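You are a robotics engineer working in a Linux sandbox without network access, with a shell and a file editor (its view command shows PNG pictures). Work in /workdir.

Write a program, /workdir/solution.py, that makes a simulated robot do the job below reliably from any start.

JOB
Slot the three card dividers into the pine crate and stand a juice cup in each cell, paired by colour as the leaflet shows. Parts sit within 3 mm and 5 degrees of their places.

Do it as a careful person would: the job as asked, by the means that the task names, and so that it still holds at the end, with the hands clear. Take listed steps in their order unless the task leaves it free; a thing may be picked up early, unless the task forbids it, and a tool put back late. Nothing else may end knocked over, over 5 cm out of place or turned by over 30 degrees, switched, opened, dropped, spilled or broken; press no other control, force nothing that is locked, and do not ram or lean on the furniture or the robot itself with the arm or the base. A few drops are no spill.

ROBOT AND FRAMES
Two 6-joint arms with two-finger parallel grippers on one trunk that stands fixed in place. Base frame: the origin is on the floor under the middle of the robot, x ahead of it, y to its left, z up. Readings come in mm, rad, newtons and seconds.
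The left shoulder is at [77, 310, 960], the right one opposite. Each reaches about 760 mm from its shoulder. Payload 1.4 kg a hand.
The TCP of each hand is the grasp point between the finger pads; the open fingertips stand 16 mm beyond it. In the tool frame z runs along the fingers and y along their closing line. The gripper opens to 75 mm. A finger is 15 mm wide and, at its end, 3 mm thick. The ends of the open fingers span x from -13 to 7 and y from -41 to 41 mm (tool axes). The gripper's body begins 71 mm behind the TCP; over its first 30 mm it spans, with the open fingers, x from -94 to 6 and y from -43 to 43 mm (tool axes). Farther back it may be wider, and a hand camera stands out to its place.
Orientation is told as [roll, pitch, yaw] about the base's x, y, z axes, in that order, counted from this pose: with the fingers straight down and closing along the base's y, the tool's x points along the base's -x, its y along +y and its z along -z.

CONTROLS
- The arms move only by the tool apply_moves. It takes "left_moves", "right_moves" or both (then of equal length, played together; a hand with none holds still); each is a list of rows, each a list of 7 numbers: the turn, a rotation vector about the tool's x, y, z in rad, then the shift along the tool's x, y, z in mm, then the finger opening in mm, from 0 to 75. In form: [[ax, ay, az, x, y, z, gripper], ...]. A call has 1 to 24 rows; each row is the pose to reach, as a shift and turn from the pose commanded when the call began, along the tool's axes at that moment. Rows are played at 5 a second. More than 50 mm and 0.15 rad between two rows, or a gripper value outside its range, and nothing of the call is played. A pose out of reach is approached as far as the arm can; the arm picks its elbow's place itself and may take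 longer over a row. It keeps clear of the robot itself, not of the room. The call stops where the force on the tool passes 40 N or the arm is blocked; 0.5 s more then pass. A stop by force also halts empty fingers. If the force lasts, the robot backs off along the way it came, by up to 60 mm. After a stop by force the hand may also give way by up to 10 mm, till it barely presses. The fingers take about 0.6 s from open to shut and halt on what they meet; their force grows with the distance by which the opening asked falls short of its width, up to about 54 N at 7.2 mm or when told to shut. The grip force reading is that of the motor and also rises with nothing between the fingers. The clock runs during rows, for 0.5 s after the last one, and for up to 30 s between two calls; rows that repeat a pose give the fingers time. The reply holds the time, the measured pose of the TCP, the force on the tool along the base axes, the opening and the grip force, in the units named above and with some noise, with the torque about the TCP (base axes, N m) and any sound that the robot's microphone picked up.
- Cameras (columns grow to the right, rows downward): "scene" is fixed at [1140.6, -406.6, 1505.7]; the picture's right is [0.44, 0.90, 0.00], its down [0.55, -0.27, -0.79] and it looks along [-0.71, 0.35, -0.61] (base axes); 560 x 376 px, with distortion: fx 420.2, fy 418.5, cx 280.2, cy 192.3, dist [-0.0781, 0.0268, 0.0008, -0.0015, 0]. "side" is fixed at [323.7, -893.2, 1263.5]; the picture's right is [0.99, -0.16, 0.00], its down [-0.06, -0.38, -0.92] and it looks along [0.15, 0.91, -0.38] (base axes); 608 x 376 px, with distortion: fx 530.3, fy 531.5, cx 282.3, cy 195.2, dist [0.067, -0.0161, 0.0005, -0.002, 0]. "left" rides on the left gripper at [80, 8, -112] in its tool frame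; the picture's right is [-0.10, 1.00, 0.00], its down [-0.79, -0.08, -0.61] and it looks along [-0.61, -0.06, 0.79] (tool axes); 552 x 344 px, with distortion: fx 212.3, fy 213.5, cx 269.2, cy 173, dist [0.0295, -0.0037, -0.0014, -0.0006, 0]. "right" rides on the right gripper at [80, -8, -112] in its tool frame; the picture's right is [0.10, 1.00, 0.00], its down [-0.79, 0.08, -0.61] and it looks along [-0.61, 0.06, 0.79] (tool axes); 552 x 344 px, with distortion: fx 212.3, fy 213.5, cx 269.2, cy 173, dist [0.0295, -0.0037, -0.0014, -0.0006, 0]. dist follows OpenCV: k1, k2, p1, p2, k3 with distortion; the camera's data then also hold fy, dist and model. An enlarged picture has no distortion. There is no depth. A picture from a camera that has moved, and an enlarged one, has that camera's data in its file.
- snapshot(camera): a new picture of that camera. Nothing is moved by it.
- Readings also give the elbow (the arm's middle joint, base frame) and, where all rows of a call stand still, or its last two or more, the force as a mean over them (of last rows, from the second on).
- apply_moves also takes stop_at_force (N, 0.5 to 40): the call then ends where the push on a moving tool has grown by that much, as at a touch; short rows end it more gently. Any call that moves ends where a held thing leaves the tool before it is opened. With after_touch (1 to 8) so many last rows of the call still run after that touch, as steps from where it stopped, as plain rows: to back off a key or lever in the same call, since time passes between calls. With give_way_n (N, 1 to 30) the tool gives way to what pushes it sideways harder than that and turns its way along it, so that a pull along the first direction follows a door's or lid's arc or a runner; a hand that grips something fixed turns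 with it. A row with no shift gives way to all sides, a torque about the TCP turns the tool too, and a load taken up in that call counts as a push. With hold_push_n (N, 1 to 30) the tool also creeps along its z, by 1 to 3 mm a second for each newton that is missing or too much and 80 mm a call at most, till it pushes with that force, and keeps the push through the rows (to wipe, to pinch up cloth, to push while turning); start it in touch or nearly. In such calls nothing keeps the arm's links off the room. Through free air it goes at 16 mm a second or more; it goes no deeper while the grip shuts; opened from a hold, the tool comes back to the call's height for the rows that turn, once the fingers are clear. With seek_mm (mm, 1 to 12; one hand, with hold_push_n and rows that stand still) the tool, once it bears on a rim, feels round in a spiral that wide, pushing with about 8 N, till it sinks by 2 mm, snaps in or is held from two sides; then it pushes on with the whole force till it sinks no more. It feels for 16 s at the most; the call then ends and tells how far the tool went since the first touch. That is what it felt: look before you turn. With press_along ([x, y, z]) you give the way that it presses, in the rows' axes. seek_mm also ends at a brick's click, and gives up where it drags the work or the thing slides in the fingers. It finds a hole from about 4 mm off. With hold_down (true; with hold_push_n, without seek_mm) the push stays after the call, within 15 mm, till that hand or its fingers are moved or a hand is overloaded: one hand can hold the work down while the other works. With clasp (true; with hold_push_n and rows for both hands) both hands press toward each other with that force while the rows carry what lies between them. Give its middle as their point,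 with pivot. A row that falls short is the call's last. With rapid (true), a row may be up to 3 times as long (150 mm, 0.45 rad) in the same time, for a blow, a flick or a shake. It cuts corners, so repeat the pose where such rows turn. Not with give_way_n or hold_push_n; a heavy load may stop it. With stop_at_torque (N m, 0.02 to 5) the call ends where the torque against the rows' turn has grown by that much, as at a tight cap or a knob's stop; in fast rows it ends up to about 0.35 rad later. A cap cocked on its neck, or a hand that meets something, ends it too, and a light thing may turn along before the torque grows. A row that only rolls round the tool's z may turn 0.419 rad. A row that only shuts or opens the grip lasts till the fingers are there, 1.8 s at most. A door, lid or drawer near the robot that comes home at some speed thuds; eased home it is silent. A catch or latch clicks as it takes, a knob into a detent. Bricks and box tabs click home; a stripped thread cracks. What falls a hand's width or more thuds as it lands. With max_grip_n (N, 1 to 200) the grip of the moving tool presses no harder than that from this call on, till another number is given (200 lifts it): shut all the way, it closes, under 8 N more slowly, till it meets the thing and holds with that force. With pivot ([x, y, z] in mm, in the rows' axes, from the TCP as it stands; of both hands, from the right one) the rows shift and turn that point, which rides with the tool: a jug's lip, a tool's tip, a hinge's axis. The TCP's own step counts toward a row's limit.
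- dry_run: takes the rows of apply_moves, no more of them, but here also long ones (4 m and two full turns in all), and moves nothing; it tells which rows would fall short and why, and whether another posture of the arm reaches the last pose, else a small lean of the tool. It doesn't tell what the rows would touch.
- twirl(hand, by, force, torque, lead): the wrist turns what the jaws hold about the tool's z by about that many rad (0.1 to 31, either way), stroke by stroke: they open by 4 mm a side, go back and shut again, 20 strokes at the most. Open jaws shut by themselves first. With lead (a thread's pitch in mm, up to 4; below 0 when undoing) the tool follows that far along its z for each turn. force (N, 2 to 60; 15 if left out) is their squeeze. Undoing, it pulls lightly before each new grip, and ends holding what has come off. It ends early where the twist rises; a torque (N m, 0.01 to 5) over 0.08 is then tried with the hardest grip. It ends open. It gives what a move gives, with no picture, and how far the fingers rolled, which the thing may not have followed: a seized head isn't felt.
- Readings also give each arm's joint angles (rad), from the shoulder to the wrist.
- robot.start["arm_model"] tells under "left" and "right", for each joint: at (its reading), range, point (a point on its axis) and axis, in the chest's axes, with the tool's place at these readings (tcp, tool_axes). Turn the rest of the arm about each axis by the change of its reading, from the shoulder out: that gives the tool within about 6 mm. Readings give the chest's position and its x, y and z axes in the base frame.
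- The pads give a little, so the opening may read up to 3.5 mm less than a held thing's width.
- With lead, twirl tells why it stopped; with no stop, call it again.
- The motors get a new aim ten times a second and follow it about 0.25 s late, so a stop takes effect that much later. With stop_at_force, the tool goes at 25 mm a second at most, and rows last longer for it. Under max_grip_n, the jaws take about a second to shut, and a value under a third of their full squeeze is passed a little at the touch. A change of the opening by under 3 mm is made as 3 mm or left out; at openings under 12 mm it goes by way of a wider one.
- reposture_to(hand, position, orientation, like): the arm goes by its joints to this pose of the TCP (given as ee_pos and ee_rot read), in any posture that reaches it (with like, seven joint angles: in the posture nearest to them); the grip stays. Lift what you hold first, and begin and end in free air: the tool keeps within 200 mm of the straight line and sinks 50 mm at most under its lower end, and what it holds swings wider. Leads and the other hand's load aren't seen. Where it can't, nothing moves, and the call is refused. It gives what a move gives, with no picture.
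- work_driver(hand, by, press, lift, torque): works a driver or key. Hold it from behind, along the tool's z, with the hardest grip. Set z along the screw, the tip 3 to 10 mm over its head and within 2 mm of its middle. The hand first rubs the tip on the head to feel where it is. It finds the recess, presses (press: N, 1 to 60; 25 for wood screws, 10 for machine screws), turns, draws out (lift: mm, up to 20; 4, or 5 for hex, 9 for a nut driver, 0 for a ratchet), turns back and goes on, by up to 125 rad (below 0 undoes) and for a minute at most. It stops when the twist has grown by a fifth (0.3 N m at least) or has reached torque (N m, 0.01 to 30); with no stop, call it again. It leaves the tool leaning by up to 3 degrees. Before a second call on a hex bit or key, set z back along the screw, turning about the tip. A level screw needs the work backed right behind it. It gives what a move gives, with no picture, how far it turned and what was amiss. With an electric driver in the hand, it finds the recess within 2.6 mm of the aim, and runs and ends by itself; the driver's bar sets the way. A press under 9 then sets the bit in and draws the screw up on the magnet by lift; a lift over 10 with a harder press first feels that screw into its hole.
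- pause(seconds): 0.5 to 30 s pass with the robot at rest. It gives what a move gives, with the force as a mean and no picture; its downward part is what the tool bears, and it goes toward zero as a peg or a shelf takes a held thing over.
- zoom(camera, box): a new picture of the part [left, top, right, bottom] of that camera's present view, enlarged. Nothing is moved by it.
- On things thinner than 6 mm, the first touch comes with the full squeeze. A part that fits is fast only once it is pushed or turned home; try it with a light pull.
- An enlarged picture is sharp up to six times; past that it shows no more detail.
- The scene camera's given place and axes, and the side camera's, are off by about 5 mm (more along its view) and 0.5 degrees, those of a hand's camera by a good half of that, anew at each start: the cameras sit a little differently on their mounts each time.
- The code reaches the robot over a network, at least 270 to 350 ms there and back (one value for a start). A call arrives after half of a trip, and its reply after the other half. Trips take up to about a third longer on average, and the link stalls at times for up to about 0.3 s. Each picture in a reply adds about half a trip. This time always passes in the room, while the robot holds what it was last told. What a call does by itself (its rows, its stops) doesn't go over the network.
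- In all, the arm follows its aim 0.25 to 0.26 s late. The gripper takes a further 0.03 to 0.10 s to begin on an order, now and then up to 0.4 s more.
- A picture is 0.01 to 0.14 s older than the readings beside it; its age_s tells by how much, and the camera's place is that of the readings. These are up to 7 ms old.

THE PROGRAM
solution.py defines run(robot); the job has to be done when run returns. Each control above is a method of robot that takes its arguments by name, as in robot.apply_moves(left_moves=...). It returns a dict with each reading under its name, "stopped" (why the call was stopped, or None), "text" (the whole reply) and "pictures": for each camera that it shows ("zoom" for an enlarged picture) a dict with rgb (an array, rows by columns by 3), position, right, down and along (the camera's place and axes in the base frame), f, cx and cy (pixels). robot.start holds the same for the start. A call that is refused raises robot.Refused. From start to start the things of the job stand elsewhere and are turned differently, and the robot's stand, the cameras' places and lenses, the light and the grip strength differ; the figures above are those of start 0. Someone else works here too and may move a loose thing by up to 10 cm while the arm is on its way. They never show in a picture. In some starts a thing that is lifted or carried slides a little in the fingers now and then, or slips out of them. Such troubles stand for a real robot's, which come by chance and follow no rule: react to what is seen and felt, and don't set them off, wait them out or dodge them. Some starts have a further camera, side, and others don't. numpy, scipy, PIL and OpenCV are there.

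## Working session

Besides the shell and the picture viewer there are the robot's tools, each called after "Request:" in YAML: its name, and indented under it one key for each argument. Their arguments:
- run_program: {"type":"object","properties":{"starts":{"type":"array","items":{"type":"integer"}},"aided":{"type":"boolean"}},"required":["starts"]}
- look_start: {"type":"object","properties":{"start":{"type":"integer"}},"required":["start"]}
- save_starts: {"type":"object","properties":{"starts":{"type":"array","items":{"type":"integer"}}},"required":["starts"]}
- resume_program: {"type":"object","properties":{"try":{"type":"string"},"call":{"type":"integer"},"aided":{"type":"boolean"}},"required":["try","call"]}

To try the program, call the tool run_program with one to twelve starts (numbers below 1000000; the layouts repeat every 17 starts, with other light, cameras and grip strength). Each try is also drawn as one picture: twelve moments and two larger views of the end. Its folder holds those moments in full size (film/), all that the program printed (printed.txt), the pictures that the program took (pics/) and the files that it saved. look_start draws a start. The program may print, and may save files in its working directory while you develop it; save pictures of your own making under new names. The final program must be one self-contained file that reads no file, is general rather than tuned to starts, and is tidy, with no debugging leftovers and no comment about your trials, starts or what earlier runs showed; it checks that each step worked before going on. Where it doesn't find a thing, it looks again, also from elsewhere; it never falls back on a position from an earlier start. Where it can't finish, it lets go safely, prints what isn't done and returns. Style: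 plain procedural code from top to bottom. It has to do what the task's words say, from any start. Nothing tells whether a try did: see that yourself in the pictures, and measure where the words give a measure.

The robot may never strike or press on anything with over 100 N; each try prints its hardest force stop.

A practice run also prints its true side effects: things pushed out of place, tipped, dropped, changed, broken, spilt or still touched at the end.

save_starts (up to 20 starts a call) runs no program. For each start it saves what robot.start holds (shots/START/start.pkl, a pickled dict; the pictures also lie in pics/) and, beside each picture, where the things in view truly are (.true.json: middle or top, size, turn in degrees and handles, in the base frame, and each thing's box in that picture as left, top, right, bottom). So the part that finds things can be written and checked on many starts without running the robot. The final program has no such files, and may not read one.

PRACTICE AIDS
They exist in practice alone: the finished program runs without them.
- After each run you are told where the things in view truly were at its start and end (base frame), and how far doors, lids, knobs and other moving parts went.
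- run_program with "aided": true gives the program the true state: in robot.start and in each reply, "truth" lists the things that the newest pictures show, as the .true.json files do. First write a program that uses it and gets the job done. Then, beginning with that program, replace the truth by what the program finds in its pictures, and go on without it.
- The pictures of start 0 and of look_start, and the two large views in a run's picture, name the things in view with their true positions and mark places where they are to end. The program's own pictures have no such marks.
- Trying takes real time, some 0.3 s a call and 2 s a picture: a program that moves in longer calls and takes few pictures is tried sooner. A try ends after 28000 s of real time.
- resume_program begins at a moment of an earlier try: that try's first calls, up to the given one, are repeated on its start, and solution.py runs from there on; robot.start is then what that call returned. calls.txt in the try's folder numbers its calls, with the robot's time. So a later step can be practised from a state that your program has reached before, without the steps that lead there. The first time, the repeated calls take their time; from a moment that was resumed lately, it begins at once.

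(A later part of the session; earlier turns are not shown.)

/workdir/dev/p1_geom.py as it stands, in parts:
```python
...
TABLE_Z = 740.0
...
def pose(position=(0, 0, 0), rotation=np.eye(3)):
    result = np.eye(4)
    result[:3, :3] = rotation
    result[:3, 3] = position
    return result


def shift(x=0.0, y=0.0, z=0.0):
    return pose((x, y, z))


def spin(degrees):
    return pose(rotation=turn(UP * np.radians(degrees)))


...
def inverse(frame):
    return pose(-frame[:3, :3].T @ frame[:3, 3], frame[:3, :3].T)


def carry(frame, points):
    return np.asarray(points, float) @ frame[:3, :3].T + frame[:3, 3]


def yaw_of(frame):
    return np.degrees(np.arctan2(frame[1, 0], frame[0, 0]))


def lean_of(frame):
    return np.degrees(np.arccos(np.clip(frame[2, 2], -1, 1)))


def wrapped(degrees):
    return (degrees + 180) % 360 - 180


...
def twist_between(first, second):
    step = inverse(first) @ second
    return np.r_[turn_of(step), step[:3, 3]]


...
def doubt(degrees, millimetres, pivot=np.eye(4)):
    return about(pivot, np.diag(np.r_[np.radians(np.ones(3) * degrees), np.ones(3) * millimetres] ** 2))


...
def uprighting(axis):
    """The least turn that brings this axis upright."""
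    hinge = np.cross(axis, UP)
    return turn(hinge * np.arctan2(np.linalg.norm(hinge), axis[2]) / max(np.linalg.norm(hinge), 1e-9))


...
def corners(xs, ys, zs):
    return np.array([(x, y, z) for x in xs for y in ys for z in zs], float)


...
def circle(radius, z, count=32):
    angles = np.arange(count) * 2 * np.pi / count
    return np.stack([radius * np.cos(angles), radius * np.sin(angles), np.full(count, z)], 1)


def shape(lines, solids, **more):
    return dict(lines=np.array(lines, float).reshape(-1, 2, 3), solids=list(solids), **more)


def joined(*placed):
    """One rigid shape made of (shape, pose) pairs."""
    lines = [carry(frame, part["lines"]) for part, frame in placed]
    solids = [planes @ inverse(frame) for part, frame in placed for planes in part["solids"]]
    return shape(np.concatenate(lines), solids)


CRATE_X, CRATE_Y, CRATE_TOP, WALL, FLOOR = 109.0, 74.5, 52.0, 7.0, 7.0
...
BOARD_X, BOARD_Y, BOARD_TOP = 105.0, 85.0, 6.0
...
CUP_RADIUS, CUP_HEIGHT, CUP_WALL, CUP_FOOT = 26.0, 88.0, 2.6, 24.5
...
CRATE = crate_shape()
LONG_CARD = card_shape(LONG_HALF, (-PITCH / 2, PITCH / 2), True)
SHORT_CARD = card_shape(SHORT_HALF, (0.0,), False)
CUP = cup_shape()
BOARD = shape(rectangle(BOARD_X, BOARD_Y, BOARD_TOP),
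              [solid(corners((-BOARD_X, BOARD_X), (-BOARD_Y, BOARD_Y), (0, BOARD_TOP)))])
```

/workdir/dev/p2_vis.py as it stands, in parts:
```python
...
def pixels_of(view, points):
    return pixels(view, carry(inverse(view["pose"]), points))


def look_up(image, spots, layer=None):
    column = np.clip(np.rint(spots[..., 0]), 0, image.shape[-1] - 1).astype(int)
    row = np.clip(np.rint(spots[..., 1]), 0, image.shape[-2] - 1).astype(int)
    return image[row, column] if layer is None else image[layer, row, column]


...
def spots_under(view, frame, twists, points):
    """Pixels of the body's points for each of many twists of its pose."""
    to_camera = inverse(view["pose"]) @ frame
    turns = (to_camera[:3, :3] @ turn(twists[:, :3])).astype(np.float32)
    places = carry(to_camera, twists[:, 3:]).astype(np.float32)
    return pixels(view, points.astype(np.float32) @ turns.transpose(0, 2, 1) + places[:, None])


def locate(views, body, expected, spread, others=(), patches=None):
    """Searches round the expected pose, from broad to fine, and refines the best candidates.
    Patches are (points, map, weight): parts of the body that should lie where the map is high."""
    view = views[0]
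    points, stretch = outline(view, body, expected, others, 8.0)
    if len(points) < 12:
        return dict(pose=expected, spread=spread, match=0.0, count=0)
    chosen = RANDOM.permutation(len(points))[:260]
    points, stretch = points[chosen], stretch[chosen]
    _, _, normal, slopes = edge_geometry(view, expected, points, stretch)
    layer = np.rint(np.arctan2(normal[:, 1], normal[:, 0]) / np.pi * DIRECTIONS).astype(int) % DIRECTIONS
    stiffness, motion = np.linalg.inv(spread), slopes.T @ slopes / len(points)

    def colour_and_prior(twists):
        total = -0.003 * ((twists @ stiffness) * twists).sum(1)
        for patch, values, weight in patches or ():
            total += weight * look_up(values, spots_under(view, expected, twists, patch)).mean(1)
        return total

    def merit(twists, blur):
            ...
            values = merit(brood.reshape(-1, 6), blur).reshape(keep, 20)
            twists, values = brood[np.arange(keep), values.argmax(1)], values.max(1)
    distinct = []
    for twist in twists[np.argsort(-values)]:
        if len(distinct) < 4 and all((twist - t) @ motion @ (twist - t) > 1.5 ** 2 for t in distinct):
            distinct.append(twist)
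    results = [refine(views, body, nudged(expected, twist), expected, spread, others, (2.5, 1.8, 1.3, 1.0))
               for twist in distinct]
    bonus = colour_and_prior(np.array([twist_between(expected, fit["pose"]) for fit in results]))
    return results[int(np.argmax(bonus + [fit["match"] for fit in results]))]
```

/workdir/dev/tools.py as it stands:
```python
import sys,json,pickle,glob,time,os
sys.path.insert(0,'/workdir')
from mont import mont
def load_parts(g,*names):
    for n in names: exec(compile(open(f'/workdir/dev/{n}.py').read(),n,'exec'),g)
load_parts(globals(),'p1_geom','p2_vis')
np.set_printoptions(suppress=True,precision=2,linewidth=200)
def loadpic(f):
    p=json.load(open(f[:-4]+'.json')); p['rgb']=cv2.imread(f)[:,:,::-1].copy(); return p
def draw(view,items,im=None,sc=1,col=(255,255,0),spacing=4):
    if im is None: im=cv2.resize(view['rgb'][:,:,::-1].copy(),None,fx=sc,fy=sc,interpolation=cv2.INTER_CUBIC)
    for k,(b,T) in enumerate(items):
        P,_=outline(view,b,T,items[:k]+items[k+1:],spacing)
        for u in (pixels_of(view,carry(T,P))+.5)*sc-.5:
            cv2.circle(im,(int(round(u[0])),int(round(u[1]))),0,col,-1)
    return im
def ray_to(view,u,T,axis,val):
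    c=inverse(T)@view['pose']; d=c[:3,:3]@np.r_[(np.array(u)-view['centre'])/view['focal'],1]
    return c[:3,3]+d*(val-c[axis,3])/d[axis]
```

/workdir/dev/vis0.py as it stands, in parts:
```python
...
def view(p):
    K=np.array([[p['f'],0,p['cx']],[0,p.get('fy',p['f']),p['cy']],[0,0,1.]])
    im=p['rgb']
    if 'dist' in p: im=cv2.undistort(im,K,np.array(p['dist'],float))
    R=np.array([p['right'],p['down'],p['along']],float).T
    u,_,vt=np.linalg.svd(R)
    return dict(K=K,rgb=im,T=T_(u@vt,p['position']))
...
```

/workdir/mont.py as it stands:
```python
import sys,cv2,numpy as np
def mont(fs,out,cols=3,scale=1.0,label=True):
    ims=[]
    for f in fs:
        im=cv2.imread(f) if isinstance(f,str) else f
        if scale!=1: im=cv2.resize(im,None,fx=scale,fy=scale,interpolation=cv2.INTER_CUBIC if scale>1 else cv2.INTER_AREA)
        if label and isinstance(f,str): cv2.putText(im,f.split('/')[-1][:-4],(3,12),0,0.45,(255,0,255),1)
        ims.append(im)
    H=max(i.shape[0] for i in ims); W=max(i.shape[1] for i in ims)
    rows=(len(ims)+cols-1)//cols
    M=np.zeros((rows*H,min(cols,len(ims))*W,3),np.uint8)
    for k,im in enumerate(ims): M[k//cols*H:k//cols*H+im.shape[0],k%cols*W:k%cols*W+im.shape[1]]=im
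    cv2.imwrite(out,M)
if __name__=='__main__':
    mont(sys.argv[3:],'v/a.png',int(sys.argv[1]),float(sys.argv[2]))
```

View /workdir/v/a.png

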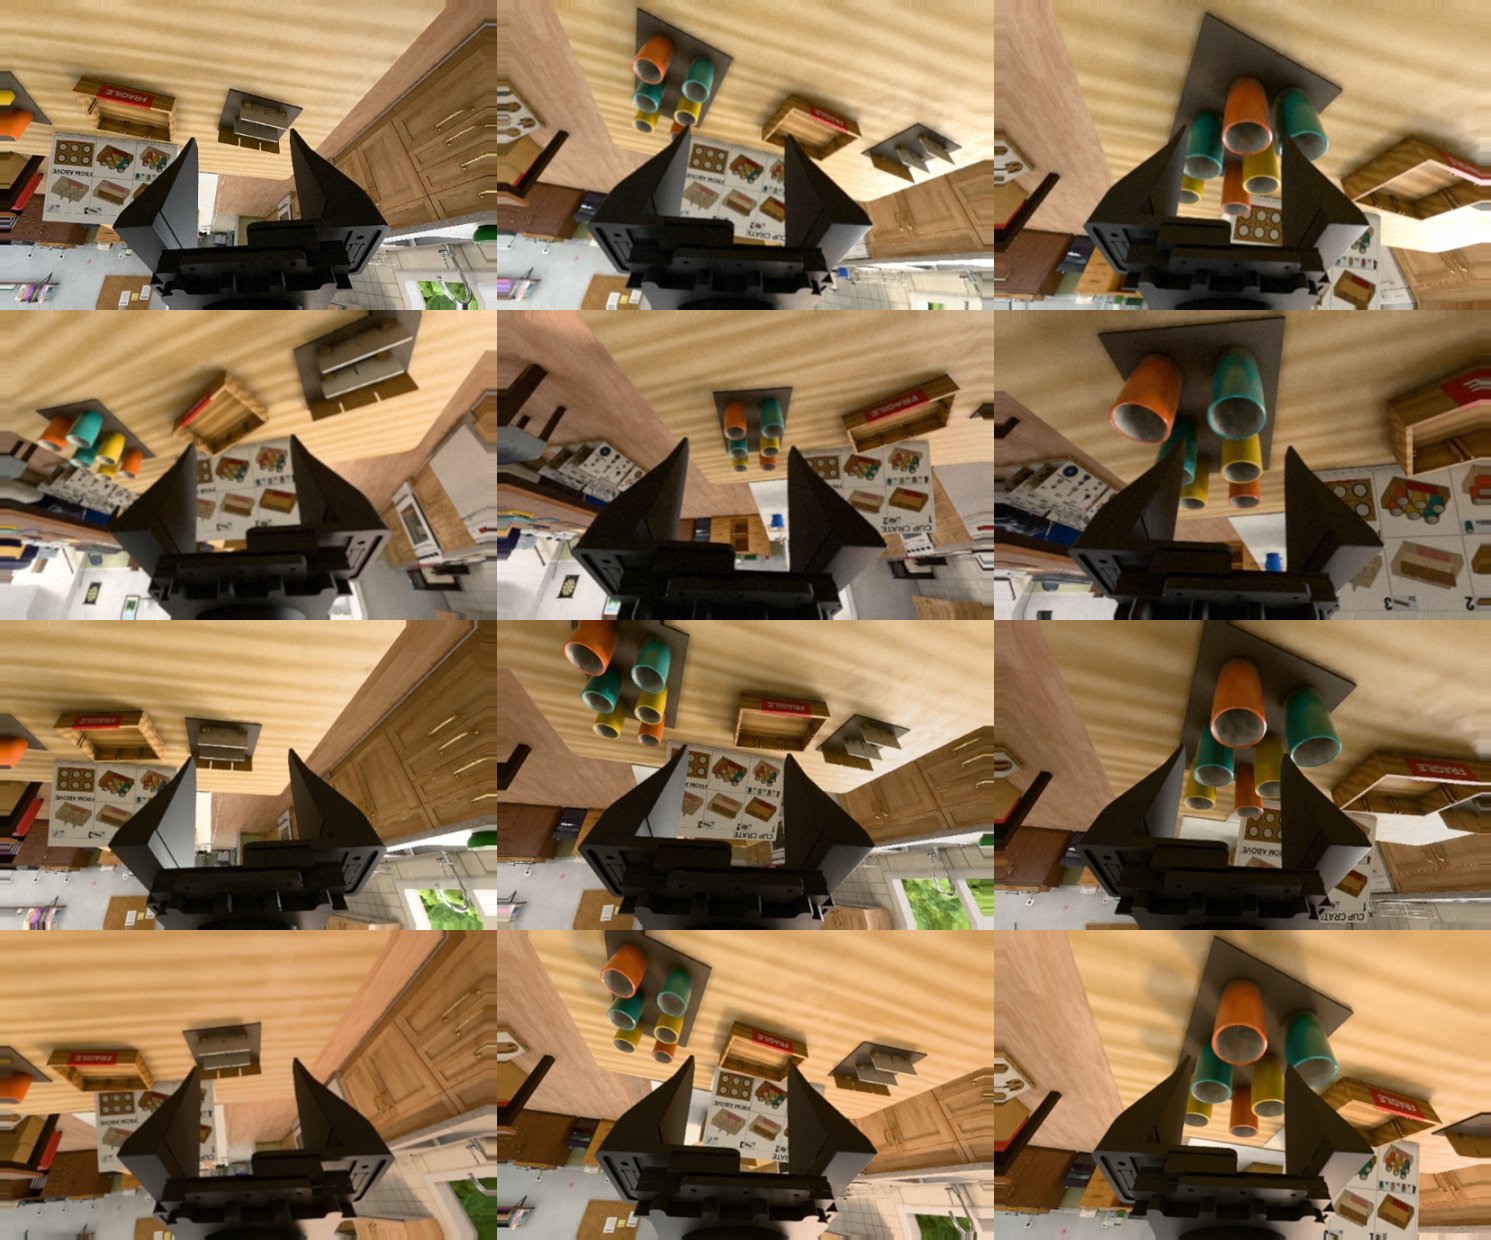

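```bash
cd /workdir; cat > dev/p4_find.py <<'E'


# ---------------------------------------------------------------- finding things anywhere on the table

RACK_PLACES = [shift(0, y, BOARD_TOP) for y in (60.0, 0.0, -60.0)]
CARDS = [LONG_CARD, SHORT_CARD, SHORT_CARD]
COLOURS = ("teal", "yellow", "orange")


def ramp(values, low, high):
    return np.clip((values - low) / (high - low), 0, 1)


def colour_maps(view):
    """How well each pixel fits each colour, with the light's cast taken from the table's wood."""
    if "colours" not in view:
        smooth = cv2.GaussianBlur(view["rgb"].astype(np.float32) / 255, (0, 0), 0.7)
        hue, saturation, value = cv2.split(cv2.cvtColor(smooth, cv2.COLOR_RGB2HSV))
        wood = view["free"] & (hue > 22) & (hue < 52) & (saturation > 0.25) & (saturation < 0.68) & (value > 0.4)
        wood[wood.shape[0] * 2 // 3:] = False
        light = 0.8
        if wood.mean() > 0.03:
            typical = np.median(smooth[wood], axis=0)
            cast = (np.array([1.0, 0.79, 0.48]) * typical[0] / typical) ** (1.0, 0.8, 0.4)
            smooth, light = smooth * cast.astype(np.float32), typical[0]
            hue, saturation, value = cv2.split(cv2.cvtColor(smooth, cv2.COLOR_RGB2HSV))
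        hue = wrapped(hue - 60) + 60
        vivid = ramp(saturation, 0.5, 0.68) * ramp(value, 0.06, 0.12)
        maps = dict(red=ramp(hue, -25, -15) * ramp(hue, 13, 7) * ramp(saturation, 0.4, 0.55),
                    orange=ramp(hue, 6, 11) * ramp(hue, 29, 24) * vivid,
                    yellow=ramp(hue, 39, 43) * ramp(hue, 68, 60) * vivid,
                    teal=ramp(hue, 85, 120) * ramp(hue, 215, 200) * ramp(saturation, 0.15, 0.35),
                    grey=ramp(saturation, 0.55, 0.38),
                    dark=ramp(saturation, 0.66, 0.5) * ramp(value / light, 0.8, 0.62))
        view["colours"] = {name: (values * view["free"]).astype(np.float32) for name, values in maps.items()}
        view["colours"]["bright"] = (ramp(value / light, 0.55, 0.75) * view["free"]).astype(np.float32)
    return view["colours"]


def crate_patches(view):
    red = colour_maps(view)["red"]
    across = np.linspace(-54, 54, 9)
    label = np.r_[corners(across, (-CRATE_Y,), (27, 47)), corners(across, (-CRATE_Y + 3.5,), (CRATE_TOP,))]
    beside = np.r_[corners((-85, -70, 70, 85), (-CRATE_Y,), (30, 48)), corners(across, (-50,), (CRATE_TOP,)),
                   corners(across, (-CRATE_Y - 10,), (0,))]
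    return [(label, red, 0.3), (beside, red, -0.3)]


def rack_patches(view):
    maps = colour_maps(view)
    inside = np.r_[corners(np.linspace(-97, 97, 9), (-78, -68), (BOARD_TOP,)),
                   corners((-97, -82, 82, 97), np.linspace(-50, 20, 5), (BOARD_TOP,))]
    outside = np.r_[corners(np.linspace(-97, 97, 7), (-101,), (0,)), corners((-118, 118), np.linspace(-80, 30, 5), (0,))]
    return [(inside, maps["dark"], 0.3), (outside, maps["dark"], -0.2), (outside, maps["bright"], 0.1)]


def cup_patches(view, colour=None):
    """For a cup whose x axis points away from the camera."""
    maps = colour_maps(view)
    paint = maps[colour] if colour else np.max([maps[name] for name in COLOURS], axis=0)
    near = [point for z in (70, 77, 84) for point in circle(CUP_RADIUS, z, 18) if point[0] < -5]
    mouth = np.r_[circle(17, CUP_HEIGHT, 10), circle(8, CUP_HEIGHT, 5)]
    return [(np.array(near), paint, 0.2), (circle(CUP_RADIUS - 1.3, CUP_HEIGHT, 20), paint, 0.1),
            (mouth, maps["grey"], 0.15), (mouth, paint, -0.15)]


def scan(view, patches, places, height, count, apart):
    """The places (x, y, yaw) at which the patches fit the picture best."""
    twists = np.zeros((len(places), 6))
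    twists[:, 2], twists[:, 3:5] = np.radians(places[:, 2]), places[:, :2]
    merit = np.zeros(len(places))
    for first in range(0, len(places), 20000):
        part = slice(first, first + 20000)
        for points, values, weight in patches:
            spots = spots_under(view, shift(z=height), twists[part], points)
            merit[part] += weight * look_up(values, spots).mean(1)
    best = []
    while len(best) < count and merit.max() > 0.1:
        x, y, yaw = places[merit.argmax()]
        best.append(shift(x, y, height) @ spin(yaw))
        merit[np.hypot(places[:, 0] - x, places[:, 1] - y) < apart] = 0
    return best


def table_grid(step, yaws):
    return corners(np.arange(170, 800, step), np.arange(-700, 760, step), yaws)


def sighting_doubt(view, frame, point, yaw):
    """The doubt in a pose when only the direction to one point of the thing is well known."""
    ray = np.asarray(point) - carry(inverse(frame), view["pose"][:3, 3])
    away = np.linalg.norm(ray)
    return doubt((3, 3, yaw), 0.1, pose(point)) + doubt(0.1, (4, 4, 0.05 * away), pose(point, uprighting(ray / away).T))


def rack_shape(taken):
    return joined((BOARD, np.eye(4)), *zip(CARDS[taken:], RACK_PLACES[taken:]))


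def stands_level(view, frame, height):
    """Whether a fitted pose can be that of a thing on the table, given how far the readings may be off."""
    away = np.linalg.norm(frame[:3, 3] - view["pose"][:3, 3])
    return lean_of(frame) < 11 and abs(frame[2, 3] - height) < 18 + 0.11 * away


def spot_flat_thing(view, body, patches, point, yaws, others=()):
    fits = [locate([view], body, frame, sighting_doubt(view, frame, point, 6), others, patches)
            for frame in scan(view, patches, table_grid(8.0, yaws), TABLE_Z, 3, 60)]
    fits = [fit for fit in fits if stands_level(view, fit["pose"], TABLE_Z) and fit["count"] > 25]
    return sorted(fits, key=lambda fit: -fit["match"] - fit["colour"])


def facing_away(view, frame):
    away = frame[:3, 3] - view["pose"][:3, 3]
    return frame @ spin(np.degrees(np.arctan2(away[1], away[0])) - yaw_of(frame))


def spot_cups(view):
    """Fits of all upright cups in the picture, each with its colour."""
    places = table_grid(4.0, (0,))
    places[:, 2] = np.degrees(np.arctan2(places[:, 1] - view["pose"][1, 3], places[:, 0] - view["pose"][0, 3]))
    frames = scan(view, cup_patches(view), places, TABLE_Z + BOARD_TOP, 12, 42)
    cups = []
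    for frame in frames:
        near = pixels_of(view, carry(frame, cup_patches(view)[0][0]))
        colour = max(COLOURS, key=lambda name: look_up(colour_maps(view)[name], near).mean())
        others = [(CUP, other) for other in frames if np.linalg.norm(other[:2, 3] - frame[:2, 3]) > 50]
        fit = locate([view], CUP, frame, sighting_doubt(view, frame, (0, 0, CUP_HEIGHT), 0.1), others,
                     cup_patches(view, colour))
        cups.append(dict(fit, name=colour))
    return cups
E
python3 - <<'E'
s=open('dev/p2_vis.py').read()
s=s.replace('''    def colour_and_prior(twists):
        total = -0.003 * ((twists @ stiffness) * twists).sum(1)
        for patch, values, weight in patches or ():
            total += weight * look_up(values, spots_under(view, expected, twists, patch)).mean(1)
        return total
''','''    def colour(twists):
        total = np.zeros(len(twists))
        for patch, values, weight in patches:
            total += weight * look_up(values, spots_under(view, expected, twists, patch)).mean(1)
        return total

    def colour_and_prior(twists):
        return colour(twists) - 0.003 * ((twists @ stiffness) * twists).sum(1)
''').replace("patches=None):","patches=()):")
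s=s.replace('''    bonus = colour_and_prior(np.array([twist_between(expected, fit["pose"]) for fit in results]))
    return results[int(np.argmax(bonus + [fit["match"] for fit in results]))]''','''    twists = np.array([twist_between(expected, fit["pose"]) for fit in results])
    best = int(np.argmax(colour_and_prior(twists) + [fit["match"] for fit in results]))
    return dict(results[best], colour=colour(twists)[best])''')
s=s.replace('''    if len(points) < 12:
        return dict(pose=expected, spread=spread, match=0.0, count=0)''','''    if len(points) < 12:
        return dict(pose=expected, spread=spread, match=0.0, count=0, colour=0.0)''')
open('dev/p2_vis.py','w').write(s)
s=open('dev/tools.py').read()
s=s.replace("'p1_geom','p2_vis')","'p1_geom','p2_vis','p3_arm','p4_find')")
s+='''
def relog(v):
    v=dict(v); v.pop('edges',None); v.pop('colours',None); v['log']=cv2.GaussianBlur(np.log(v['rgb'].astype(np.float32)+20),(0,0),0.7); return v
'''
open('dev/tools.py','w').write(s)
E
cat > dev/t_find.py <<'E'
from tools import *
def lev(v,T,z):
    p=carry(v['pose'],(0,-30,130)); return pose(p)@pose(rotation=uprighting(T[:3,2]))@pose(-p)@T
out=[]
for s in range(8):
    d=pickle.load(open(f'runs/006_start{s}/views.pkl','rb')); tr=d['truth']
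    G=lambda n:[t for t in tr if t['name']==n]
    c=G('pine cup crate')[0]; b=sorted(G('short divider'),key=lambda t:t['centre'][0])[1]
    txt=f'{s}: '
    for k,body,pf,pt,t,yaws in [('left',CRATE,crate_patches,(0,-74,40),c,np.arange(-160,-19,8)),('right',CRATE,crate_patches,(0,-74,40),c,np.arange(-160,-19,8)),('left',rack_shape(0),rack_patches,(0,-40,6),b,np.arange(-150,-29,8))]:
        v=relog(d[k]); t0=time.time(); F=spot_flat_thing(v,body,pf(v),pt,yaws)
        if F:
            T=lev(v,F[0]['pose'],740); txt+=f"| {np.round(T[:3,3]-[*t['centre'][:2],740])} {wrapped(yaw_of(T)-t['yaw']):.0f} l{lean_of(F[0]['pose']):.0f} "+' '.join(f"{f['match']:.2f}/{f['colour']:.2f}" for f in F)+' '
        else: txt+='| none '
    print(txt,f'{time.time()-t0:.1f}s')
    for k in('right','Rz'):
        v=relog(d[k]); t0=time.time(); C=spot_cups(v); P=np.array([t['centre'][:2] for t in G('juice cup')])
        print('    ',k,' '.join(f"{f['name'][0]}{np.linalg.norm(P-lev(v,f['pose'],746)[:2,3],axis=1).min():.0f}:{f['match']:.2f}/{f['colour']:.2f}" for f in C),f'{time.time()-t0:.1f}s')
    out.append(draw(v,[(CUP,f['pose']) for f in C]))
mont(out[:6],'v/a.png',3)
E
python3 dev/t_find.py
```

```text
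0: | [  2.  -8. -10.] 0 l1 0.59/0.17 | [  4.  10. -19.] 2 l1 0.56/0.12 | [ 2. -4. -7.] -1 l2 0.65/0.30 0.40/0.26 0.32/0.25  1.3s
     right t12:0.00/0.00 t12:0.00/0.00 o9:0.46/0.35 y6:0.00/0.00 y5:0.00/0.00 o12:0.00/0.00 t53:0.28/0.19 t54:0.04/0.21 o349:0.00/0.00 t374:0.25/0.18 o50:0.00/0.00 o49:0.00/0.00 0.6s
     Rz o7:0.63/0.38 t17:0.67/0.37 t13:0.54/0.38 o14:0.70/0.31 y14:0.68/0.30 y17:0.62/0.27 o56:0.20/0.20 t381:0.34/0.20 o345:0.38/0.18 t38:0.23/0.20 t51:0.24/0.14 o52:0.38/0.16 1.0s
1: | [ 2.  1. -4.] -0 l4 0.70/0.13 | none | [9. 3. 4.] 0 l2 0.68/0.29 0.39/0.25 0.30/0.22  1.3s
     right o6:0.54/0.30 t16:0.00/0.00 t13:0.38/0.26 y25:0.00/0.00 o23:0.00/0.00 y17:0.00/0.00 o339:0.00/0.00 o284:0.00/0.00 t348:0.00/0.00 t54:0.04/0.20 o271:0.00/0.00 o383:0.00/0.00 0.5s
     Rz t14:0.54/0.31 t21:0.59/0.32 o8:0.53/0.33 y22:0.61/0.30 o27:0.58/0.26 y22:0.60/0.26 t370:0.34/0.18 o253:0.38/0.19 t59:0.21/0.18 t415:0.29/0.17 t333:0.25/0.14 t148:0.38/0.13 1.0s
2: | [-26. -23.  -3.] -6 l3 0.61/0.15 | [ 9.  5. -4.] -2 l3 0.65/0.14 | [  1. -17.   0.] -7 l2 0.71/0.34 0.45/0.24 0.46/0.22  1.3s
     right t17:0.54/0.34 t14:0.75/0.33 o15:0.65/0.31 y10:0.44/0.30 y9:0.54/0.29 t331:0.00/0.00 o260:0.00/0.00 o37:0.35/0.16 o377:0.00/0.00 o271:0.00/0.00 t45:0.14/0.21 o301:0.00/0.00 0.7s
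     Rz t11:0.57/0.37 t16:0.55/0.36 o7:0.60/0.36 y9:0.53/0.33 y7:0.60/0.33 t335:0.30/0.22 o255:0.47/0.22 o378:0.49/0.22 o293:0.35/0.15 y297:0.37/0.18 t59:0.20/0.19 t40:0.31/0.17 1.0s
3: | [ 2. -6. -4.] -2 l2 0.51/0.11 | [-18.   8.  -0.] 2 l3 0.55/0.17 | [73. 27. 18.] 1 l2 0.36/0.23 0.27/0.29 0.30/0.19  1.3s
     right t14:0.00/0.00 t20:0.40/0.31 o2:0.56/0.30 y19:0.00/0.00 o23:0.00/0.00 y26:0.00/0.00 t339:0.00/0.00 o332:0.00/0.00 o274:0.00/0.00 o257:0.00/0.00 t383:0.00/0.00 t313:0.00/0.00 0.5s
     Rz t14:0.60/0.34 t24:0.65/0.33 o13:0.63/0.32 y10:0.62/0.27 o23:0.64/0.29 y12:0.63/0.28 t389:0.35/0.23 t66:0.27/0.17 t421:0.27/0.17 t344:0.41/0.11 t55:0.36/0.09 t346:0.26/0.12 1.0s
4: | none | [ -1. -25. -11.] 4 l2 0.50/0.15 | [-2.  8. -9.] -2 l0 0.68/0.27 0.39/0.20 0.37/0.20  1.3s
     right t23:0.48/0.31 t19:0.57/0.31 o20:0.54/0.28 y23:0.70/0.26 o18:0.65/0.27 y23:0.70/0.24 t272:0.00/0.00 o280:0.00/0.00 t251:0.00/0.00 o213:0.00/0.00 o206:0.00/0.00 o220:0.38/0.15 0.7s
     Rz t9:0.64/0.33 t7:0.67/0.34 y29:0.58/0.33 y10:0.69/0.29 o7:0.55/0.31 o11:0.68/0.29 t274:0.29/0.19 t263:0.76/0.18 t366:0.58/0.19 o221:0.56/0.21 o305:0.63/0.18 o314:0.29/0.20 1.1s
5: | [-35.  29.  -3.] 2 l4 0.48/0.11 | [ 3.  0. -2.] -2 l1 0.61/0.11 | [-16.  18. -21.] 3 l4 0.59/0.30 0.40/0.20 0.41/0.16  1.3s
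     right t15:0.49/0.31 t4:0.92/0.28 y12:0.73/0.27 y15:0.44/0.28 o10:0.68/0.26 o287:0.00/0.00 o455:0.00/0.00 o295:0.19/0.16 t53:0.19/0.17 o250:0.20/0.17 t387:0.00/0.00 o57:0.27/0.07 0.8s
     Rz t13:0.59/0.34 y8:0.64/0.33 t5:0.65/0.30 y7:0.55/0.32 o11:0.65/0.29 o286:0.42/0.20 o456:0.17/0.18 t389:0.40/0.15 t53:0.23/0.17 o289:0.27/0.16 t157:0.39/0.12 o53:0.31/0.08 1.1s
6: | none | none | [ 2. 11. -6.] 2 l2 0.67/0.31 0.25/0.24 0.20/0.21  1.3s
     right t13:0.64/0.30 y13:0.72/0.26 y27:0.72/0.27 t13:0.63/0.23 o11:0.66/0.27 o19:0.00/0.00 y386:0.00/0.00 o337:0.00/0.00 t45:0.26/0.17 o234:0.40/0.18 o340:0.00/0.00 y314:0.00/0.00 0.7s
     Rz t11:0.62/0.29 y12:0.72/0.30 y12:0.63/0.30 o13:0.66/0.28 o5:0.71/0.26 t10:0.59/0.23 y386:0.39/0.18 o317:0.59/0.21 o336:0.39/0.22 t42:0.22/0.16 t428:0.08/0.16 y328:0.34/0.16 1.0s
7: | none | [ 8. -7. -0.] -2 l1 0.62/0.11 | [-5.  3. -8.] -2 l2 0.72/0.29 0.45/0.15 0.39/0.19  1.3s
     right t9:0.64/0.29 t10:0.10/0.24 y10:0.00/0.00 y10:0.00/0.00 o3:0.50/0.20 o282:0.00/0.00 t34:0.25/0.16 o164:0.42/0.18 o212:0.23/0.18 t279:0.29/0.13 y259:0.00/0.00 t298:0.38/0.13 0.8s
     Rz t12:0.62/0.30 y9:0.61/0.29 t5:0.61/0.29 y10:0.66/0.27 o5:0.68/0.25 o285:0.41/0.19 o192:0.27/0.15 o327:0.52/0.16 t33:0.26/0.13 y265:0.26/0.16 t395:0.30/0.15 o201:0.47/0.15 1.0s
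```

View /workdir/v/a.png

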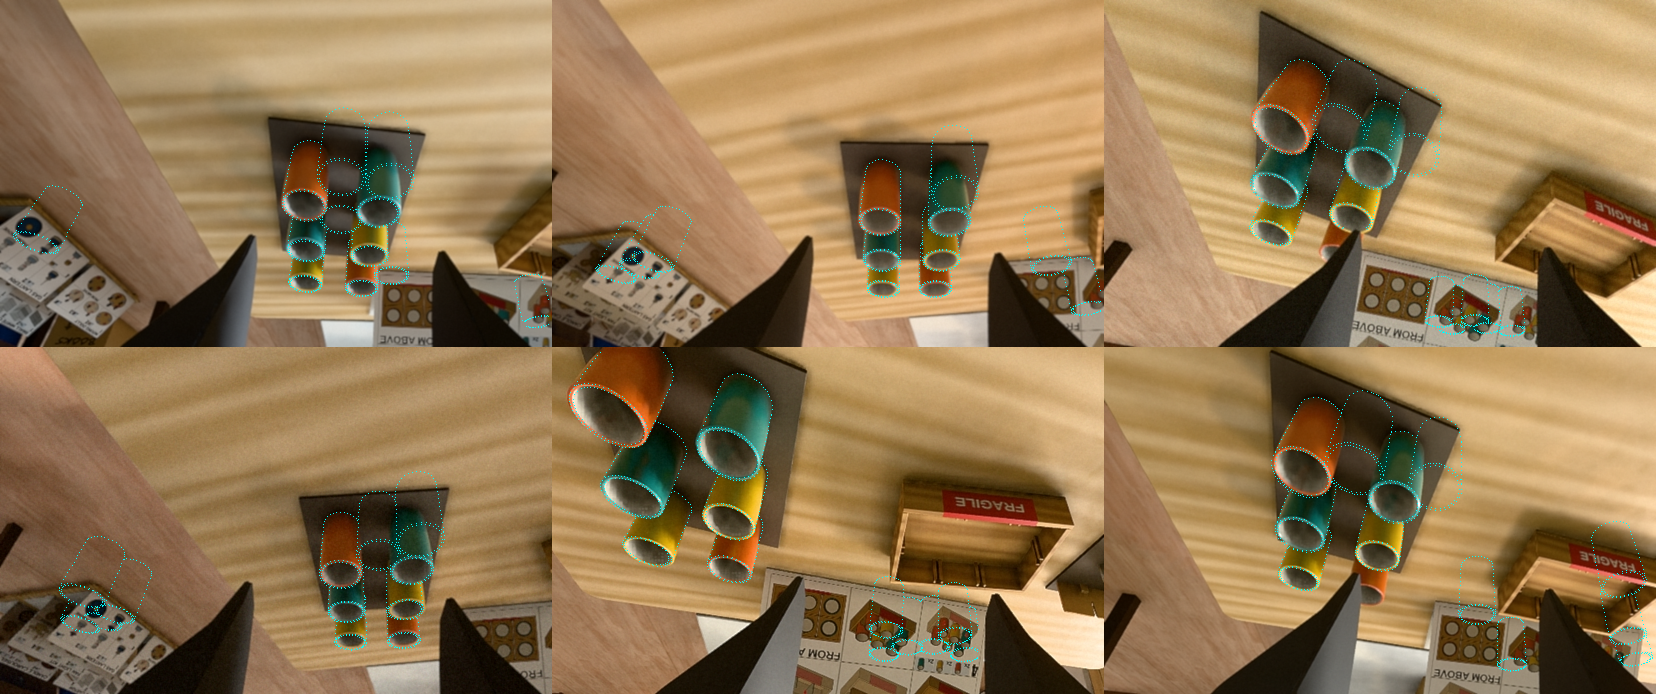

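```bash
cd /workdir && ls -la . dev runs && cat dev/p1_geom.py
```

```text
.:
total 68
drwxr-xr-x  8 agent agent  4096 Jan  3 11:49 .
drwxr-xr-x 22 root  root   4096 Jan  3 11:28 ..
drwxr-xr-x  2 agent agent  4096 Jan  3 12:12 dev
-rw-r--r--  1 agent agent   780 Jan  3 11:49 mont.py
drwxr-xr-x  2 agent agent  4096 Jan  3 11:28 pics
drwxr-xr-x 14 agent agent  4096 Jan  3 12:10 runs
drwxr-xr-x 19 agent agent  4096 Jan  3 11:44 shots
-rw-r--r--  1 agent agent   856 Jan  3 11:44 show_starts.py
-rw-r--r--  1 agent agent 26836 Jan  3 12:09 solution.py
drwxr-xr-x  3 agent agent  4096 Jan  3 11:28 start0
drwxr-xr-x  2 agent agent  4096 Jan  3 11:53 v

dev:
total 96
drwxr-xr-x 2 agent agent  4096 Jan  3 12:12 .
drwxr-xr-x 8 agent agent  4096 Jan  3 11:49 ..
-rw-r--r-- 1 agent agent  2169 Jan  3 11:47 base0.py
-rw-r--r-- 1 agent agent  5253 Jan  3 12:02 cal.py
-rw-r--r-- 1 agent agent  1686 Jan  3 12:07 cal2.py
-rw-r--r-- 1 agent agent   799 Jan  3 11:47 e1.py
-rw-r--r-- 1 agent agent  1924 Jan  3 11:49 e2.py
-rw-r--r-- 1 agent agent  2075 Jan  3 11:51 e3.py
-rw-r--r-- 1 agent agent   939 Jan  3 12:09 e4.py
-rw-r--r-- 1 agent agent  7817 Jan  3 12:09 p1_geom.py
-rw-r--r-- 1 agent agent 12891 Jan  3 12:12 p2_vis.py
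-rw-r--r-- 1 agent agent  5324 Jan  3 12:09 p3_arm.py
-rw-r--r-- 1 agent agent  6543 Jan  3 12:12 p4_find.py
-rw-r--r-- 1 agent agent  1405 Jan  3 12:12 t_find.py
-rw-r--r-- 1 agent agent  1162 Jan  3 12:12 tools.py
-rw-r--r-- 1 agent agent   750 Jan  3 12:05 tv.py
-rw-r--r-- 1 agent agent  1095 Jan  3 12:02 vis0.py

runs:
total 56
drwxr-xr-x 14 agent agent 4096 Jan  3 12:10 .
drwxr-xr-x  8 agent agent 4096 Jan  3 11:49 ..
drwxr-xr-x  4 agent agent 4096 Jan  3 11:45 002_start15
drwxr-xr-x  4 agent agent 4096 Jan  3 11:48 003_start15
drwxr-xr-x  4 agent agent 4096 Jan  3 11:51 004_start0
drwxr-xr-x  4 agent agent 4096 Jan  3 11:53 005_start15
drwxr-xr-x  4 agent agent 4096 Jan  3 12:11 006_start0
drwxr-xr-x  4 agent agent 4096 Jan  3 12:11 006_start1
drwxr-xr-x  4 agent agent 4096 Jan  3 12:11 006_start2
drwxr-xr-x  4 agent agent 4096 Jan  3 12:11 006_start3
drwxr-xr-x  4 agent agent 4096 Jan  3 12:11 006_start4
drwxr-xr-x  4 agent agent 4096 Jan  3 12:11 006_start5
drwxr-xr-x  4 agent agent 4096 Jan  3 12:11 006_start6
drwxr-xr-x  4 agent agent 4096 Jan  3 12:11 006_start7
import cv2
import numpy as np
from scipy.ndimage import gaussian_filter1d
from scipy.spatial import ConvexHull
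from scipy.spatial.transform import Rotation

RANDOM = np.random.default_rng(1)
UP = np.array([0.0, 0.0, 1.0])
TABLE_Z = 740.0


# ---------------------------------------------------------------- poses (4 x 4, mm)

def turn(vector):
    return Rotation.from_rotvec(np.asarray(vector, float)).as_matrix()


def turn_of(matrix):
    return Rotation.from_matrix(matrix[:3, :3]).as_rotvec()


def pose(position=(0, 0, 0), rotation=np.eye(3)):
    result = np.eye(4)
    result[:3, :3] = rotation
    result[:3, 3] = position
    return result


def shift(x=0.0, y=0.0, z=0.0):
    return pose((x, y, z))


def spin(degrees):
    return pose(rotation=turn(UP * np.radians(degrees)))


def on_table(x, y, yaw):
    return shift(x, y, TABLE_Z) @ spin(yaw)


def inverse(frame):
    return pose(-frame[:3, :3].T @ frame[:3, 3], frame[:3, :3].T)


def carry(frame, points):
    return np.asarray(points, float) @ frame[:3, :3].T + frame[:3, 3]


def yaw_of(frame):
    return np.degrees(np.arctan2(frame[1, 0], frame[0, 0]))


def lean_of(frame):
    return np.degrees(np.arccos(np.clip(frame[2, 2], -1, 1)))


def wrapped(degrees):
    return (degrees + 180) % 360 - 180


def levelled(frame):
    return on_table(frame[0, 3], frame[1, 3], yaw_of(frame))


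def nudged(frame, twist):
    return frame @ pose(twist[3:], turn(twist[:3]))


def twist_between(first, second):
    step = inverse(first) @ second
    return np.r_[turn_of(step), step[:3, 3]]


def about(pivot, covariance):
    """The covariance of a body's twist, given that of a frame (the pivot) fixed in the body."""
    adjoint = np.zeros((6, 6))
    adjoint[:3, :3] = adjoint[3:, 3:] = pivot[:3, :3]
    adjoint[3:, :3] = np.cross(pivot[:3, 3], pivot[:3, :3].T).T
    return adjoint @ covariance @ adjoint.T


def doubt(degrees, millimetres, pivot=np.eye(4)):
    return about(pivot, np.diag(np.r_[np.radians(np.ones(3) * degrees), np.ones(3) * millimetres] ** 2))


def tool_pose(position, yaw=0.0, tilt=0.0):
    """Fingers down, heading along yaw (away from the camera), their tips swung ahead by tilt."""
    return pose(position) @ spin(yaw) @ pose(rotation=turn((0, np.radians(180 - tilt), 0)))


def uprighting(axis):
    """The least turn that brings this axis upright."""
    hinge = np.cross(axis, UP)
    return turn(hinge * np.arctan2(np.linalg.norm(hinge), axis[2]) / max(np.linalg.norm(hinge), 1e-9))


# ---------------------------------------------------------------- shapes of the things

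def solid(points):
    return np.unique(np.round(ConvexHull(np.asarray(points, float)).equations, 5), axis=0)


def corners(xs, ys, zs):
    return np.array([(x, y, z) for x in xs for y in ys for z in zs], float)


def ring(points):
    points = np.asarray(points, float)
    return list(zip(points, np.roll(points, -1, axis=0)))


def rectangle(x, y, z):
    return ring([(x, y, z), (-x, y, z), (-x, -y, z), (x, -y, z)])


def circle(radius, z, count=32):
    angles = np.arange(count) * 2 * np.pi / count
    return np.stack([radius * np.cos(angles), radius * np.sin(angles), np.full(count, z)], 1)


def shape(lines, solids, **more):
    return dict(lines=np.array(lines, float).reshape(-1, 2, 3), solids=list(solids), **more)


def joined(*placed):
    """One rigid shape made of (shape, pose) pairs."""
    lines = [carry(frame, part["lines"]) for part, frame in placed]
    solids = [planes @ inverse(frame) for part, frame in placed for planes in part["solids"]]
    return shape(np.concatenate(lines), solids)


CRATE_X, CRATE_Y, CRATE_TOP, WALL, FLOOR = 109.0, 74.5, 52.0, 7.0, 7.0
PITCH = 69.0
LABEL_X, LABEL_FOOT = 60.0, 22.0
BOARD_X, BOARD_Y, BOARD_TOP = 105.0, 85.0, 6.0
CARD_HEIGHT, LONG_HALF, SHORT_HALF = 62.0, 101.0, 66.5
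CUP_RADIUS, CUP_HEIGHT, CUP_WALL, CUP_FOOT = 26.0, 88.0, 2.6, 24.5


def crate_shape():
    """Origin under the crate's middle, x along it, the label on the -y side."""
    inner_x, inner_y = CRATE_X - WALL, CRATE_Y - WALL
    lines = rectangle(CRATE_X, CRATE_Y, CRATE_TOP) + rectangle(inner_x, inner_y, CRATE_TOP)
    lines += rectangle(inner_x, inner_y, FLOOR) + rectangle(CRATE_X, CRATE_Y, 0)
    lines.append(((-LABEL_X, -CRATE_Y, LABEL_FOOT), (LABEL_X, -CRATE_Y, LABEL_FOOT)))
    solids = [solid(corners((-CRATE_X, CRATE_X), (-CRATE_Y, CRATE_Y), (0, FLOOR)))]
    for s in (-1, 1):
        solids.append(solid(corners((s * inner_x, s * CRATE_X), (-CRATE_Y, CRATE_Y), (0, CRATE_TOP))))
        solids.append(solid(corners((-CRATE_X, CRATE_X), (s * inner_y, s * CRATE_Y), (0, CRATE_TOP))))
        fold = (s * LABEL_X, -CRATE_Y, CRATE_TOP)
        lines += [(fold, (s * LABEL_X, -inner_y, CRATE_TOP)), (fold, (s * LABEL_X, -CRATE_Y, LABEL_FOOT))]
        for y in (-CRATE_Y, CRATE_Y):
            lines.append(((s * CRATE_X, y, 0), (s * CRATE_X, y, CRATE_TOP)))
    ribs = []
    for s in (-1, 1):
        side = [(2.0 * s, FLOOR), (2.0 * s, 45.3), (4.45 * s, 50.5), (7.2 * s, 50.5), (7.2 * s, FLOOR)]
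        face, back = ([(u, depth, z) for u, z in side] for depth in (5.0, 0.0))
        ribs.append((shape(ring(face) + [(face[2], back[2]), (face[3], back[3]), (back[2], back[3])],
                           [solid(face + back)]), np.eye(4)))
    groove = joined(*ribs)
    places = [shift(s * inner_x) @ spin(90 * s) for s in (-1, 1)]
    places += [shift(s * PITCH / 2, t * inner_y) @ spin(90 + 90 * t) for s in (-1, 1) for t in (-1, 1)]
    return joined((shape(lines, solids), np.eye(4)), *[(groove, place) for place in places])


def card_shape(half, slots, slots_up):
    """Origin in the middle of the foot edge, x along the card."""
    bevel, gap, mouth, throat, depth = 2.5, 2.1, 4.6, 4.5, 31.0
    edge = [(-half, bevel), (-half + bevel, 0)]
    for x in slots:
        edge += [(x - mouth, 0), (x - gap, throat), (x - gap, depth),
                 (x + gap, depth), (x + gap, throat), (x + mouth, 0)]
    edge += [(half - bevel, 0), (half, bevel), (half, CARD_HEIGHT - bevel), (half - bevel, CARD_HEIGHT),
             (-half + bevel, CARD_HEIGHT), (-half, CARD_HEIGHT - bevel)]
    if slots_up:
        edge = [(x, CARD_HEIGHT - z) for x, z in edge]
    front, back = ([(x, y, z) for x, z in edge] for y in (-1.5, 1.5))
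    limits = [-half] + [x + s * gap for x in slots for s in (-1, 1)] + [half]
    spine = (0, CARD_HEIGHT - depth) if slots_up else (depth, CARD_HEIGHT)
    solids = [solid([p for p in front + back if low <= p[0] <= high])
              for low, high in zip(limits[::2], limits[1::2])]
    solids.append(solid(corners((-half + bevel, half - bevel), (-1.5, 1.5), spine)))
    return shape(ring(front) + ring(back) + list(zip(front, back)), solids, half=half)


def cup_shape():
    """Origin in the middle of the foot; its sides depend on the eye and are added in lines_seen."""
    lines = ring(circle(CUP_RADIUS, CUP_HEIGHT)) + ring(circle(CUP_RADIUS - CUP_WALL, CUP_HEIGHT))
    lines += ring(circle(CUP_FOOT, 0.5))
    body = np.r_[circle(CUP_RADIUS, CUP_HEIGHT, 16), circle(CUP_FOOT, 0, 16)]
    return shape(lines, [solid(body)], round=True)


def gripper_hulls(opening):
    """Generous hulls of the two fingers and the gripper's body, in the tool frame."""
    hulls = [corners((-97, 6), (-46, 46), (-130, -65))]
    for s in (-1, 1):
        inner = s * max(opening / 2 - 2, 0.3)
        hulls.append(np.r_[corners((-14, 8), (inner, inner + 7 * s), (17,)),
                           corners((-75, 6), (inner, inner + 29 * s), (-64,))])
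    return hulls


CRATE = crate_shape()
LONG_CARD = card_shape(LONG_HALF, (-PITCH / 2, PITCH / 2), True)
SHORT_CARD = card_shape(SHORT_HALF, (0.0,), False)
CUP = cup_shape()
BOARD = shape(rectangle(BOARD_X, BOARD_Y, BOARD_TOP),
              [solid(corners((-BOARD_X, BOARD_X), (-BOARD_Y, BOARD_Y), (0, BOARD_TOP)))])
```

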